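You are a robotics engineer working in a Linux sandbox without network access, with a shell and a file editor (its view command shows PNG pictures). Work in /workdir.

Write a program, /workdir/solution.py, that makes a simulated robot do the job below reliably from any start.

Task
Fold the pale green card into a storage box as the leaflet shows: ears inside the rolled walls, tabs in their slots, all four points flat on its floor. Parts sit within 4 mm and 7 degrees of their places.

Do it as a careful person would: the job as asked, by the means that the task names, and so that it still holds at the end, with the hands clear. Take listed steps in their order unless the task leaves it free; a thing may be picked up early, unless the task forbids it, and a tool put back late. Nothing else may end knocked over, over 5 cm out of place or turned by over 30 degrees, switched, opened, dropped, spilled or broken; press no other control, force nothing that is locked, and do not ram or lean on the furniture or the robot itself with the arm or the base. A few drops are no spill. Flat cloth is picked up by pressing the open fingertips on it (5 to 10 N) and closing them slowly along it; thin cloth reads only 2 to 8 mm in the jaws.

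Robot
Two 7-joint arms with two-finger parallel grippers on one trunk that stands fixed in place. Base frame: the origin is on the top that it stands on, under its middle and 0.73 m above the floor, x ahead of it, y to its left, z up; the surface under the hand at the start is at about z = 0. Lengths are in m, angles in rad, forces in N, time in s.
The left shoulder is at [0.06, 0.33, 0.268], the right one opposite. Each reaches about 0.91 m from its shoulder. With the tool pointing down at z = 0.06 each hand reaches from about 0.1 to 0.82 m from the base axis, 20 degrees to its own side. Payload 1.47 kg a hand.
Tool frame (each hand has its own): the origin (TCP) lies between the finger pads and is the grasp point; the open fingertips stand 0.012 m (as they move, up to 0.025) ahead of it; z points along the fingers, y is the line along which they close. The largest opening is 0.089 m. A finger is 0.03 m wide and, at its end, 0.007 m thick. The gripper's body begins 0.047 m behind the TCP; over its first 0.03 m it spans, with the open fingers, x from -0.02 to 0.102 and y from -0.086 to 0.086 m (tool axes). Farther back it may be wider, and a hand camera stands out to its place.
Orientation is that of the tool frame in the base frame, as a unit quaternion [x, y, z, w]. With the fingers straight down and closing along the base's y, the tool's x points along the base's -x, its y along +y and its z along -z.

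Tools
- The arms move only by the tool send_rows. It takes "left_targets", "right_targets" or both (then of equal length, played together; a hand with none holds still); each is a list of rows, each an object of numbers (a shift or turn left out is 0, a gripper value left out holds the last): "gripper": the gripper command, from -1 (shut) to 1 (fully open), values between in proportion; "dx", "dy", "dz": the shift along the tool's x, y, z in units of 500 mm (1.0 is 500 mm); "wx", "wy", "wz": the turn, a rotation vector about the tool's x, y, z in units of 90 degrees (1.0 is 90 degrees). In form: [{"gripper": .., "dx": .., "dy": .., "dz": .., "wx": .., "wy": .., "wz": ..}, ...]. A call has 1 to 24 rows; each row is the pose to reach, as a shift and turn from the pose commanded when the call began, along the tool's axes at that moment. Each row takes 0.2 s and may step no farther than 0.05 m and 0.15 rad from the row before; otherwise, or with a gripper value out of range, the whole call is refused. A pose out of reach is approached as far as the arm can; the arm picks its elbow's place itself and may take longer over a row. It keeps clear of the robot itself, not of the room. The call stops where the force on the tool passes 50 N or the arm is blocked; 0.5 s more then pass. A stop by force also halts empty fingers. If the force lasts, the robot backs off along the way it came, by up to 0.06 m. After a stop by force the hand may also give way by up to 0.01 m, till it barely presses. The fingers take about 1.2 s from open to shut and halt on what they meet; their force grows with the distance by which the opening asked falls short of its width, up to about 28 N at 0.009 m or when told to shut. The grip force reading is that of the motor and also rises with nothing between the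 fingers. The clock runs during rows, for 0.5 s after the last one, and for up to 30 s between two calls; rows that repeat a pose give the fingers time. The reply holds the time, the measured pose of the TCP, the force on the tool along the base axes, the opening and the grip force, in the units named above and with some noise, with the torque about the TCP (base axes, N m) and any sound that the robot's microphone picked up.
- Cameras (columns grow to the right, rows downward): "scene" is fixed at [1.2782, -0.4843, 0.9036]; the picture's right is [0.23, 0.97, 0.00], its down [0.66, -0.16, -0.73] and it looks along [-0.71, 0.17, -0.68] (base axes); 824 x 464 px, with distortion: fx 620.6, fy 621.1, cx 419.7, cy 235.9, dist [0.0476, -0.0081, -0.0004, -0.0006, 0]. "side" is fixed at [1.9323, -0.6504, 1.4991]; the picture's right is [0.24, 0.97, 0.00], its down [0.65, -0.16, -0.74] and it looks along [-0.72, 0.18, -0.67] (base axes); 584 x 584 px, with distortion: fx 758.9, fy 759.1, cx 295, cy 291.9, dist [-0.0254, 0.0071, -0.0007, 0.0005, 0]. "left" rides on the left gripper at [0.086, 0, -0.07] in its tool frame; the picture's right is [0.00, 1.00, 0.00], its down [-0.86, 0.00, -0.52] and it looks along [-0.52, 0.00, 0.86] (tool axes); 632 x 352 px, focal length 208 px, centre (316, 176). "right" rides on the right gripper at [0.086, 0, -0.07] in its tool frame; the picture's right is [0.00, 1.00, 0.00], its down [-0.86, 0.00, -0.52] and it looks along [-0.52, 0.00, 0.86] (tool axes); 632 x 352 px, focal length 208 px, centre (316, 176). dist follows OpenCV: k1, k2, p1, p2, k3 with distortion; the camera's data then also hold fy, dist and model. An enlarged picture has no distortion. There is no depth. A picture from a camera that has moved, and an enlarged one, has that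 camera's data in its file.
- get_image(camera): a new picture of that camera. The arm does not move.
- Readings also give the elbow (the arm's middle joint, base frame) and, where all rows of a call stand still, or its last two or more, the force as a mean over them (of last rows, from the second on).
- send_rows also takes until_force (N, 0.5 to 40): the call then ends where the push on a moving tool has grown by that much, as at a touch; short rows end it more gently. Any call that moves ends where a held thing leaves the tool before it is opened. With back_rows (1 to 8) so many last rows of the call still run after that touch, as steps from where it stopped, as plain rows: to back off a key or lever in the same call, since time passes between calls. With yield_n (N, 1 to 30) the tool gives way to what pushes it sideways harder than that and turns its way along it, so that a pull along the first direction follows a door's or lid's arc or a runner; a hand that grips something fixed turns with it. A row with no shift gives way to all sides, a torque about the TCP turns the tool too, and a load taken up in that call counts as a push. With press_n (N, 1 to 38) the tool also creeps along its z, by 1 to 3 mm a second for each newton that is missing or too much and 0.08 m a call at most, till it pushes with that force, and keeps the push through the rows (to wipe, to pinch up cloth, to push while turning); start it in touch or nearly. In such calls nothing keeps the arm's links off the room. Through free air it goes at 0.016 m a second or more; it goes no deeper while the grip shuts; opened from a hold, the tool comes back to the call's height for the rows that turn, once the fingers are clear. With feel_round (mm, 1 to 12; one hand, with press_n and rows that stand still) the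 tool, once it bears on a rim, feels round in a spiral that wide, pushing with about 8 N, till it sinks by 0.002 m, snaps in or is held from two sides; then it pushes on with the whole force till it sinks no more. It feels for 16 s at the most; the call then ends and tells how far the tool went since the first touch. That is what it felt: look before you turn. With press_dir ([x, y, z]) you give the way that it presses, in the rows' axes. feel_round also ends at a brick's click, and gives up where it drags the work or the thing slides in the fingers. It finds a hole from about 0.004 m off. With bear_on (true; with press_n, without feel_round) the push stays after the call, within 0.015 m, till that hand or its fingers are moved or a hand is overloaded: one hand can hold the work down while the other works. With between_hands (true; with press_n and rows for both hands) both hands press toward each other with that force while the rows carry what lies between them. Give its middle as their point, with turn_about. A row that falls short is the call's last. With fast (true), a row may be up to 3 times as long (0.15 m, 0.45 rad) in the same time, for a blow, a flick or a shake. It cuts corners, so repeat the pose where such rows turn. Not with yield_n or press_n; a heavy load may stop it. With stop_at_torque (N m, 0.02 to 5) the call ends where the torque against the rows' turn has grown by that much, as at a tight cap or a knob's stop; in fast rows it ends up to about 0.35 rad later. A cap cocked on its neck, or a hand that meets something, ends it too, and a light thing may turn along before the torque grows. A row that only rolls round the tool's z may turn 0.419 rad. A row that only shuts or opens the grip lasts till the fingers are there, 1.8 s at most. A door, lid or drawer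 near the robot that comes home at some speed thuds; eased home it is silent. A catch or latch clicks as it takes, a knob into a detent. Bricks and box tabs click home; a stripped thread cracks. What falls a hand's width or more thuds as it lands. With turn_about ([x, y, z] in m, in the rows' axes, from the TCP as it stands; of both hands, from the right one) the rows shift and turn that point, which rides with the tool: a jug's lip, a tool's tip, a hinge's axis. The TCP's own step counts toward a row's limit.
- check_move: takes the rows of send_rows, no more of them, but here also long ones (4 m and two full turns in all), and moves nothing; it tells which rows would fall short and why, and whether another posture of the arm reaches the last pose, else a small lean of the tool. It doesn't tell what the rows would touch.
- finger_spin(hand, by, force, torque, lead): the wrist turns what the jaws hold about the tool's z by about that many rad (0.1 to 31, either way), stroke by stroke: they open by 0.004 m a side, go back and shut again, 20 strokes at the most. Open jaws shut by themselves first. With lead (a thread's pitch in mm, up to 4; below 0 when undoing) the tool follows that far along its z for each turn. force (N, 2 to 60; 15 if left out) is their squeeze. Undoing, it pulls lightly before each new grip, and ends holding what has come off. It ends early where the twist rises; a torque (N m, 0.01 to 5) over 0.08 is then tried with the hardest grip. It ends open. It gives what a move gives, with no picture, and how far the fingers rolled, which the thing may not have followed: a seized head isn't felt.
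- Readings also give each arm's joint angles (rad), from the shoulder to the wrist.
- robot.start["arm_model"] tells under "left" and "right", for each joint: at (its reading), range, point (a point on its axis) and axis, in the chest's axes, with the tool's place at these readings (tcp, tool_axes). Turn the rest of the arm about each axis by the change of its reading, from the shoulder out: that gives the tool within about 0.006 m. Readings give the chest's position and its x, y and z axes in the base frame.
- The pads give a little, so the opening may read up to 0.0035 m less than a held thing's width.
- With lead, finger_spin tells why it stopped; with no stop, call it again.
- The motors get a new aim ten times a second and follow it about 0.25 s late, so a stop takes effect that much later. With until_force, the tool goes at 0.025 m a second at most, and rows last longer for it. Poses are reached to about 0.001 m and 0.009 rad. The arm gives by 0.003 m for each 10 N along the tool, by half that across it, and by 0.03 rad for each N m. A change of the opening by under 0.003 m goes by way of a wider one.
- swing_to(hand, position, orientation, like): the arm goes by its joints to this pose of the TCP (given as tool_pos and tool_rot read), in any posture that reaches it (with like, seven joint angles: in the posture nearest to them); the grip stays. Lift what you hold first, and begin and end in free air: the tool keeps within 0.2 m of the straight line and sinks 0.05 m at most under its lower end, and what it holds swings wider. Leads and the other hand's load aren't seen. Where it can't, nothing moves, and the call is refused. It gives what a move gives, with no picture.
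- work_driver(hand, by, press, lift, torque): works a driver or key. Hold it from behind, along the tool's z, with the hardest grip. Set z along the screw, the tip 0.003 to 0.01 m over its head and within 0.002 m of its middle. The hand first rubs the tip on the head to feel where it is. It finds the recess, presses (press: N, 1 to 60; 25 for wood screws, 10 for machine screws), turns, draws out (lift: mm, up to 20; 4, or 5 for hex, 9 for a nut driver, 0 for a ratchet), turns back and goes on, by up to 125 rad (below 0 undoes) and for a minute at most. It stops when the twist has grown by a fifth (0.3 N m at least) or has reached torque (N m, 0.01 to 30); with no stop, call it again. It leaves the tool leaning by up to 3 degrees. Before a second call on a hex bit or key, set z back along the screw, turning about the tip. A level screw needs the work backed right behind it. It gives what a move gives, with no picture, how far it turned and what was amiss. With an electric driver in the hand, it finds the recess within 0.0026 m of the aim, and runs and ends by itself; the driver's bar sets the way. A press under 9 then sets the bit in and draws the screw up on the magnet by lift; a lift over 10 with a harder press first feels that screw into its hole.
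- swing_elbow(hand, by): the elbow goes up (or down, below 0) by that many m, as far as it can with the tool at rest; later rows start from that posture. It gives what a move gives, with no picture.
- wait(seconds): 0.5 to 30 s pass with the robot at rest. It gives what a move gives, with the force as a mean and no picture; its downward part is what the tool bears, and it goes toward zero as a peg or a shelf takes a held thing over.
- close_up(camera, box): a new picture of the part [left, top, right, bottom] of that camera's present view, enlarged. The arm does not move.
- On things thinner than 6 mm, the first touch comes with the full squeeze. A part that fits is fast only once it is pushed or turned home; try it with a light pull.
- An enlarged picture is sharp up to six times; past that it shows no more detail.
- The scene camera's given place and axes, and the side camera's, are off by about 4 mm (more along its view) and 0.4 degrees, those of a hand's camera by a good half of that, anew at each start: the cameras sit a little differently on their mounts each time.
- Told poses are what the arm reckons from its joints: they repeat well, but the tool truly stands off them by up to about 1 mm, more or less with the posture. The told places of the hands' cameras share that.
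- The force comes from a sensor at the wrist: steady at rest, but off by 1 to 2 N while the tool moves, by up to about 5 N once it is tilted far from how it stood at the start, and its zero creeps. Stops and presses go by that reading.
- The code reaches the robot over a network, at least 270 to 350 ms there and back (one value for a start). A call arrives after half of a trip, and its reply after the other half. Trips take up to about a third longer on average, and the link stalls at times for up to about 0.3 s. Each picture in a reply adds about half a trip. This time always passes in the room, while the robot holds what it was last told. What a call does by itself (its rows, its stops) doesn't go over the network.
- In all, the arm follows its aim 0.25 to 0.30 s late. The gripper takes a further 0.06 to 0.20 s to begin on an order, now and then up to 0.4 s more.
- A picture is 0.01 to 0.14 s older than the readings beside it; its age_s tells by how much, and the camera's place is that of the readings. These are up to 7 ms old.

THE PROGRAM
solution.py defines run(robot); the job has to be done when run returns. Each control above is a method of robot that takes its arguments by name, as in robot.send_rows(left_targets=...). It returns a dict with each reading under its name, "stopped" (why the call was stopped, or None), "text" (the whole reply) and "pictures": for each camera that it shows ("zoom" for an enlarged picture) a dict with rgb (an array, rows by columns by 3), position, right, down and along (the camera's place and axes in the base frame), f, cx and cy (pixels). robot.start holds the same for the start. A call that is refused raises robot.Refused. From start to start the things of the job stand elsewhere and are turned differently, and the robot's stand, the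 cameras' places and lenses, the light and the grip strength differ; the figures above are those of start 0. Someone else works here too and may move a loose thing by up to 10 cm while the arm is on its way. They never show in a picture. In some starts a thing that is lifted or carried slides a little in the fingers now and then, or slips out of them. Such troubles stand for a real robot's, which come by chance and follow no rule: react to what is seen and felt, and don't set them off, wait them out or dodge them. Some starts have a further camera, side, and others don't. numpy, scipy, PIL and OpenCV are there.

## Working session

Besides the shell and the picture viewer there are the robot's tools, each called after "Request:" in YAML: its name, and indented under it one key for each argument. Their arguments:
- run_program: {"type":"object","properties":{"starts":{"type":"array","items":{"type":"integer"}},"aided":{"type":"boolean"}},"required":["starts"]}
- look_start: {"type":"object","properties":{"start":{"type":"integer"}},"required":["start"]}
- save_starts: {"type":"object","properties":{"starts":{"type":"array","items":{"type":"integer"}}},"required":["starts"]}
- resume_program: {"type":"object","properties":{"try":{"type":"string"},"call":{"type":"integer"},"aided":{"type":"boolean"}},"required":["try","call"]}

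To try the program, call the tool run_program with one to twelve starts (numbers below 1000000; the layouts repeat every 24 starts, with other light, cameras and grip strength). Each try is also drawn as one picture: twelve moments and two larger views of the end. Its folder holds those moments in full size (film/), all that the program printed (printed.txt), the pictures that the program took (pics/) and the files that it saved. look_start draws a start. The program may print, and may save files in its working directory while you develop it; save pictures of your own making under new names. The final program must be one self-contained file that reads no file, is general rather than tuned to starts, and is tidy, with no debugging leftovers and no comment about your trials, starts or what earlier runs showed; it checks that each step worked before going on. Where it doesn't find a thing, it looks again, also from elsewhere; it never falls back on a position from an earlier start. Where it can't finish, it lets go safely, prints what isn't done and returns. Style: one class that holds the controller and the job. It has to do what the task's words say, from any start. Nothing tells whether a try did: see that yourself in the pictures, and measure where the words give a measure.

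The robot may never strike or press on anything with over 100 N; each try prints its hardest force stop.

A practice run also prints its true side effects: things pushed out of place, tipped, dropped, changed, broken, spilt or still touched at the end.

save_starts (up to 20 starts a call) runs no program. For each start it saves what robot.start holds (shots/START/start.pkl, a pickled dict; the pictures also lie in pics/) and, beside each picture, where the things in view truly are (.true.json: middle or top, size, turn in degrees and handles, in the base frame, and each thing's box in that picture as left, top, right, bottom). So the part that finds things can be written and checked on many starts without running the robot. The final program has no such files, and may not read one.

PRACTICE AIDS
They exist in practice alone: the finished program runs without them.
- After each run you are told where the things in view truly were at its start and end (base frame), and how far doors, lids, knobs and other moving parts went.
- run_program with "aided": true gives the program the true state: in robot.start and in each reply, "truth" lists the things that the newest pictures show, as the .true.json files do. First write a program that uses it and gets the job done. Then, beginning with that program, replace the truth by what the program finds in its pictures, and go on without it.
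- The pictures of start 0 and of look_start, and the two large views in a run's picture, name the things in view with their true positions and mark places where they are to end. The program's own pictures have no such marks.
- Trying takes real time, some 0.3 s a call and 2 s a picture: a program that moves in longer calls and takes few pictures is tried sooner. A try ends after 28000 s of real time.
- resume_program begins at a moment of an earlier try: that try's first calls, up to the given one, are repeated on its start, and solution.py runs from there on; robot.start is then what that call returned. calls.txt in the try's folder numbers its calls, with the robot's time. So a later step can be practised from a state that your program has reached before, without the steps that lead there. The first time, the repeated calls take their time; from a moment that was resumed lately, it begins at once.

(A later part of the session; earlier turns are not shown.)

```bash
cd /workdir && ls && ls bak && wc -l src/*.py solution.py bak/solution_059.py
```

```text
bak
dev
pics
runs
shots
solution.py
src
start0
summ.py
054
055
058
solution_059.py
   188 src/a_head.py
   125 src/b_sight.py
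   133 src/c_robot.py
   485 src/d_job.py
  1072 solution.py
   903 bak/solution_059.py
  2906 total
```

```bash
cd /workdir && cat src/a_head.py && cat src/c_robot.py
```

```text
"""Fold the pale green card into a storage box.

The arm nearer the card does the folding, always at the same spot of the board, while the
other arm holds the card down. Each flap is creased, raised, rolled in and pressed till its
tab clicks; then the box is turned to bring the next flap to that spot. The eared flaps come
first. Card springs back, so every crease is bent well past the angle that it has to keep.

Lengths are in mm and angles in degrees. A flap's frame has its origin on the board under the
middle of the floor, x along the flap and z up. The board's frame has y toward the leaflet.
"""
import re

import cv2
import numpy as np
from scipy.optimize import least_squares
from scipy.spatial.transform import Rotation

UP = np.array([0.0, 0.0, 1.0])
HANDS = ('left', 'right')
ATTEMPTS, MISHAPS = 4, 10

# The card. Flaps 0 and 2 have ears; a flap is a wall, a rim, an inner wall and a point.
FLOOR = 55.0
EARED_FLAP = ((50, 52.5, 52.5), (5, 50.5, 50.5), (47, 50.5, 47), (45, 47, 2))  # length, half widths
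PLAIN_FLAP = ((50, 56, 56), (5, 47.7, 47.7), (47, 47.7, 47), (45, 47, 2))
EAR_OUTLINE = ((2, 0), (48, 0), (48, 20), (38, 40), (2, 40))
EAR_CREASE, EAR_LENGTH = 52.5, 40.0
WALL_CREASE, RIM_CREASE, INNER_CREASE, POINT_CREASE, TIP = 55.0, 105.0, 110.0, 157.0, 202.0
WALL_MIDDLE, WALL_TOP = 52.5, 52.0

# Angles of a flap's wall, rim, inner wall and point.
FLAT, ROLLED = (0, 0, 0, 0), (88, 90, 90, -88)
CREASED, LEANING, UNLATCHED = (48, 30, 42, -54), (58, 118, 62, -58), (89, 72, 102, -80)
HALF_CREASED = [(wall, bend / 3, 2 * bend / 3, point - bend) for wall in (1, 22)
                for bend in (3, 18, 36, 54, 72, 90) for point in (25, 50, 75)]

# The board, and the line across it where the leaflet stands.
BOARD_TOP, BOARD_HALF_WIDTH, BOARD_FRONT, LEAFLET_FOOT = 9.0, 240.0, -267.5, 70.0

# The robot.
FULL_OPENING, FINGER_HALF_WIDTH, CAMERA_OFFSET, CAMERA_HEIGHT = 88.8, 15.0, 86.0, 94.0
HOLDER_LEAN, WRIST_RANGE, OVER_LEAFLET, OVER_CARD = 45.0, 140.0, 340.0, 190.0
SWING_HEIGHT, FLIPPED_WRIST = 400.0, 1.9
HOOK_LEAN, HOOK_DEPTH = 14.0, 2.8
HOLDING_FORCE, CREASING_FORCE, SEATING_FORCE = 12.0, 17.0, 17.0
MOUNT_ERROR = np.array([2.5, 2.5, 3.5, 0.25, 0.25, 0.25])

# Extent in x and y, and cell size, of the maps in which things are sought.
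PLAN, CELL = ((-100.0, 1000.0), (-900.0, 900.0)), 4.0


def wrap(angle):
    return (angle + 180.0) % 360.0 - 180.0


def heading(angle):
    """The horizontal unit vector at this angle."""
    return np.array([np.cos(np.radians(angle)), np.sin(np.radians(angle)), 0.0])


def bearing(vector):
    return np.degrees(np.arctan2(vector[1], vector[0]))


def rotation(degrees):
    return Rotation.from_rotvec(degrees, degrees=True).as_matrix()


def rotation_vector(matrix):
    return Rotation.from_matrix(matrix).as_rotvec(degrees=True)


def to_base(frame, points):
    """Points of a frame (x, y, yaw) that lies on the board, in the base frame."""
    axes = np.array([heading(frame[2]), heading(frame[2] + 90), UP])
    return np.asarray(points, float) @ axes + [frame[0], frame[1], BOARD_TOP]


def to_frame(frame, points):
    axes = np.array([heading(frame[2]), heading(frame[2] + 90), UP])
    return (np.asarray(points, float) - [frame[0], frame[1], BOARD_TOP]) @ axes.T


def flap_frame(card, flap):
    return np.array([card[0], card[1], card[2] + 90 * flap])


def around(crease, angle, radius):
    """Distance and height of a point that swings round a crease of the flat card."""
    x, z, _ = radius * heading(angle)
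    return crease + x, 1 + z


def point_crease(angles):
    """Distance and height of the point's crease on a flap that is folded by these angles."""
    lengths = np.diff([WALL_CREASE, RIM_CREASE, INNER_CREASE, POINT_CREASE])
    x, z, _ = lengths @ [heading(slope) for slope in np.cumsum(angles[:3])]
    return WALL_CREASE + x, 1 + z


def card_panels(card, folds, flaps=range(4)):
    """The corners of the floor and of each panel of these flaps, 2 mm thick, in the base frame."""
    def slab(frame, outline, normal):
        return to_base(frame, np.vstack([outline + normal, outline - normal]))

    square = np.array([(-FLOOR, -FLOOR, 1), (FLOOR, -FLOOR, 1), (FLOOR, FLOOR, 1), (-FLOOR, FLOOR, 1)])
    panels, across = [slab(card, square, UP)], np.array([0.0, 1.0, 0.0])
    for flap in flaps:
        frame, angles, start = flap_frame(card, flap), folds[flap], np.array([WALL_CREASE, 0, 1])
        slopes = [heading(a)[[0, 2, 1]] for a in np.cumsum(angles[:4])]
        normals = [np.array([-slope[2], 0, slope[0]]) for slope in slopes]
        for side, ear in zip((-1, 1), angles[4:] if flap % 2 == 0 else ()):
            cos, sin, _ = heading(ear)
            out = side * cos * across + sin * normals[0]
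            outline = start + side * EAR_CREASE * across + np.array(EAR_OUTLINE) @ [slopes[0], out]
            panels.append(slab(frame, outline, cos * normals[0] - side * sin * across))
        for (length, near, far), slope, normal in zip(PLAIN_FLAP if flap % 2 else EARED_FLAP, slopes, normals):
            end = start + length * slope
            outline = np.array([start - near * across, end - far * across, end + far * across, start + near * across])
            panels.append(slab(frame, outline, normal))
            start = end
    return panels


def finger_reach(opening):
    """How far the fingertips stand ahead of the TCP."""
    return np.sqrt(55.0 ** 2 - (opening / 2 - 9.0) ** 2) - 29.9


def tool_axes(camera, lean=(0, 0, 0)):
    """Fingers down with the camera toward this bearing, then leant by a rotation vector."""
    return rotation(lean) @ np.column_stack([heading(camera), heading(camera - 90), -UP])


def tool_pose(frame, tip, camera, opening=0.0, lean=0.0, lean_toward=0.0):
    """TCP, axes and opening that put the middle of the fingertips at a point of a frame."""
    axes = tool_axes(frame[2] + camera, lean * heading(frame[2] + lean_toward + 90))
    return to_base(frame, tip) - axes[:, 2] * finger_reach(opening), axes, opening


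def pad_pose(frame, pad, x, z, camera, opening):
    """The pose with the end of the outer (pad 1) or inner (pad -1) finger's pad at x, z."""
    return tool_pose(frame, (x - pad * opening / 2, 0, z), camera, opening)


def project(view, points, mount=np.zeros(6)):
    """Pixels of base-frame points; mount is the shift and turn of the camera on its mount."""
    axes = np.array([view['right'], view['down'], view['along']])
    local = (points - 1000 * np.asarray(view['position'])) @ axes.T
    local = local + np.cross(np.radians(mount[3:]), local) + mount[:3]
    x, y = np.moveaxis(np.clip(local[..., :2] / np.maximum(local[..., 2:], 5.0), -3, 3), -1, 0)
    k1, k2, p1, p2, k3 = view.get('dist', np.zeros(5))
    r2 = np.minimum(x * x + y * y, 1.0)
    scale = 1 + r2 * (k1 + r2 * (k2 + r2 * k3))
    u = x * scale + 2 * p1 * x * y + p2 * (r2 + 2 * x * x)
    v = y * scale + 2 * p2 * x * y + p1 * (r2 + 2 * y * y)
    return np.stack([view['f'] * u + view['cx'], view.get('fy', view['f']) * v + view['cy']], -1) - 0.5


def sample(image, pixels):
    pixels = pixels.astype(np.float32)
    return cv2.remap(image, pixels[..., 0], pixels[..., 1], cv2.INTER_LINEAR)


def fill(shape, outlines):
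    """A mask of the convex hulls of these sets of pixels."""
    mask = np.zeros(shape, np.uint8)
    for outline in outlines:
        cv2.fillConvexPoly(mask, cv2.convexHull(np.round(outline * 16).astype(np.int32)), 1, shift=4)
    return mask


def classify(view):
    """The view with maps of greenness, yellowness and of what looks like card and board.

    Wood, board and paper are all about equally green by this measure, so the bulk of the
    picture gives its zero whatever the camera's colour cast.
    """
    r, g, b = np.moveaxis(np.asarray(view['rgb'], np.float32) + 4, -1, 0)
    neutral = r ** 0.6 * b ** 0.4
    green = g - neutral * np.percentile(cv2.blur(g / neutral, (5, 5)), 35)
    light, yellow = cv2.blur(g, (3, 3)), cv2.blur(np.log(r / b), (3, 3))
    bright = np.percentile(light, 90)
    card = (cv2.blur(green, (3, 3)) > 0.075 * light + 2) & (yellow < 0.9) & (light > 0.2 * bright)
    board = (light > 0.22 * bright) & (light < 0.66 * bright) & (yellow < np.median(yellow)) & ~card
    return dict(view, green=green, yellow=yellow, card=card, board=board)


class BoxFolder:
    """Controls the robot and does the job. A step that fails raises RuntimeError."""

    def __init__(self, robot):
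        self.robot = robot
        self.readings = dict(robot.start)
        self.aim = {hand: self.pose(hand) for hand in HANDS}
        self.grip = dict.fromkeys(HANDS)
        self.shoulder, self.home = {}, {}
        for hand in HANDS:
            point = np.dot(robot.start['arm_model'][hand]['point'][0], robot.start['chest axes'])
            self.shoulder[hand] = 1000 * (point + robot.start['chest position'])
        self.worker = self.holder = None
        self.card = self.board = self.station = None
        self.mount = np.zeros(6)
        self.folds = np.zeros((4, 6))
        self.flap, self.clicks, self.grips = 0, [0, 0, 0, 0], [0, 0, 0, 0]
        self.ready = self.holding = False

    # Moving the arms

    def call(self, control, **arguments):
        reply = getattr(self.robot, control)(**arguments)
        self.readings.update(reply)
        self.clicks[self.flap] += 'click' in reply['text']
        return reply

    def pose(self, hand):
        axes = Rotation.from_quat(self.readings[hand + '_tool_rot']).as_matrix()
        return 1000 * np.array(self.readings[hand + '_tool_pos']), axes

    def force(self, hand):
        return np.array(self.readings[hand + '_force'])

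    def opening(self, hand):
        return 1000 * self.readings[hand + '_opening']

    def move(self, hand, poses, step=40.0, gripping=False, **options):
        """Go through poses (TCP, axes, opening) in rows of at most step. True if a touch ended it.

        It fails if the card leaves the fingers only where they are meant to be gripping it.
        """
        path, (start, start_axes) = [], self.aim[hand]
        for goal, axes, opening in poses:
            turn = rotation_vector(start_axes.T @ axes)
            count = int(max(np.linalg.norm(goal - start) / step, np.linalg.norm(turn) / 7.5) * 0.999) + 1
            for part in np.arange(1, count + 1) / count:
                path.append((start + part * (goal - start), start_axes @ rotation(part * turn), opening))
            start, start_axes = goal, axes
        while path:
            rows, (start, start_axes) = [], self.aim[hand]
            for goal, axes, opening in path[:24]:
                values = [*(goal - start) @ start_axes / 500, *rotation_vector(start_axes.T @ axes) / 90]
                rows.append(dict(zip(('dx', 'dy', 'dz', 'wx', 'wy', 'wz'), map(float, values))))
                if opening not in (None, self.grip[hand]):
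                    self.grip[hand] = opening
                    rows[-1]['gripper'] = float(np.clip(2 * opening / FULL_OPENING - 1, -1, 1))
            reply = self.call('send_rows', **{hand + '_targets': rows}, **options)
            self.aim[hand], stopped, done = (goal, axes), reply['stopped'], len(rows)
            astray = np.linalg.norm(self.pose(hand)[0] - goal) > (4 if 'out of reach' in reply['text'] else 30)
            if stopped or astray or 'press_n' in options:
                self.aim[hand], self.grip[hand] = self.pose(hand), None
            if stopped and 'until_force' in options:
                return True
            if stopped and 'held thing' in stopped and not gripping:
                done = int(re.search(r'row (\d+)', stopped).group(1))
            elif stopped or astray:
                raise RuntimeError(f"the {hand} arm fell short of its aim ({stopped or 'out of reach'})")
            path = path[done:]
        return False

    def shifted(self, hand, shift, opening=None):
        return self.aim[hand][0] + shift, self.aim[hand][1], opening

    def rise(self, hand, height):
        if self.aim[hand][0][2] < height - 1:
            self.move(hand, [self.shifted(hand, (height - self.aim[hand][0][2]) * UP)])

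    def posture(self, hand, position, axes):
        """Bearing and distance from the shoulder, height, twist of the wrist and lean of a pose."""
        offset, side = position - self.shoulder[hand], np.cross(axes[:, 2], UP)
        lean = side / max(np.linalg.norm(side), 1e-9) * np.degrees(np.arcsin(min(np.linalg.norm(side), 1)))
        twist = wrap(bearing(rotation(-lean) @ axes[:, 0]) - bearing(offset))
        return np.r_[bearing(offset), np.hypot(*offset[:2]), position[2], twist, lean]

    def note_home(self, hand):
        """Keep the arm's present posture, high over its present place, as the one to come back to."""
        self.home[hand] = dict(position=[*self.readings[hand + '_tool_pos'][:2], SWING_HEIGHT / 1000],
                               orientation=self.readings[hand + '_tool_rot'], like=self.readings[hand + '_joint angles'])

    def swing_home(self, hand):
        """Turn a flipped wrist back over, which rows cannot do."""
        self.attempt(lambda: self.rise(hand, SWING_HEIGHT))
        self.call('swing_to', hand=hand, **self.home[hand])
        self.aim[hand] = self.pose(hand)

    def travel(self, hand, pose, height=OVER_CARD):
        """Go to a pose by way of this height, turning the wrist the way round that it can."""
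        self.rise(hand, height)
        if hand in self.home and abs(self.readings[hand + '_joint angles'][4]) > FLIPPED_WRIST:
            self.swing_home(hand)
        start, goal = self.posture(hand, *self.aim[hand]), self.posture(hand, *pose[:2])
        wrist = np.degrees(self.readings[hand + '_joint angles'][6]) * (1 if hand == 'left' else -1)
        start[3], goal[2] = wrist + wrap(start[3] - wrist), max(goal[2], height)
        change = np.abs(goal - start)
        count = int(max(change[0] / 3, *change[1:3] / 35, (change[0] + change[3]) / 6.5, *change[4:] / 5)) + 1
        way = []
        for direction, distance, z, twist, *lean in np.linspace(start, goal, count + 1)[1:]:
            position = self.shoulder[hand] * [1, 1, 0] + distance * heading(direction) + z * UP
            way.append((position, tool_axes(direction + twist, lean), pose[2]))
        self.move(hand, way + [pose] * 3, 45)
        self.aim[hand] = self.pose(hand)
        self.move(hand, [pose])

    def touch(self, hand, depth, force=1.5):
        """Lower the hand till it touches, and tell how far it sank."""
        start, axes = self.aim[hand]
        if not self.move(hand, [self.shifted(hand, -depth * UP)], 1.0, until_force=force):
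            raise RuntimeError(f'the {hand} hand felt nothing under it')
        sunk = start[2] - self.pose(hand)[0][2]
        self.aim[hand] = start - sunk * UP, axes
        return sunk

    def bear_down(self, hand, force, rows=4):
        """Lower the hand till it presses with a force, and tell how high its fingertips then are."""
        for _ in range(16):
            missing = force - self.force(hand)[2]
            if missing < 1:
                position, axes = self.pose(hand)
                return position[2] + axes[2, 2] * finger_reach(self.opening(hand)) - BOARD_TOP
            self.move(hand, [self.shifted(hand, -min(0.4 * missing, 3) * UP)] * rows)
        raise RuntimeError(f'the {hand} hand felt nothing under it')
```

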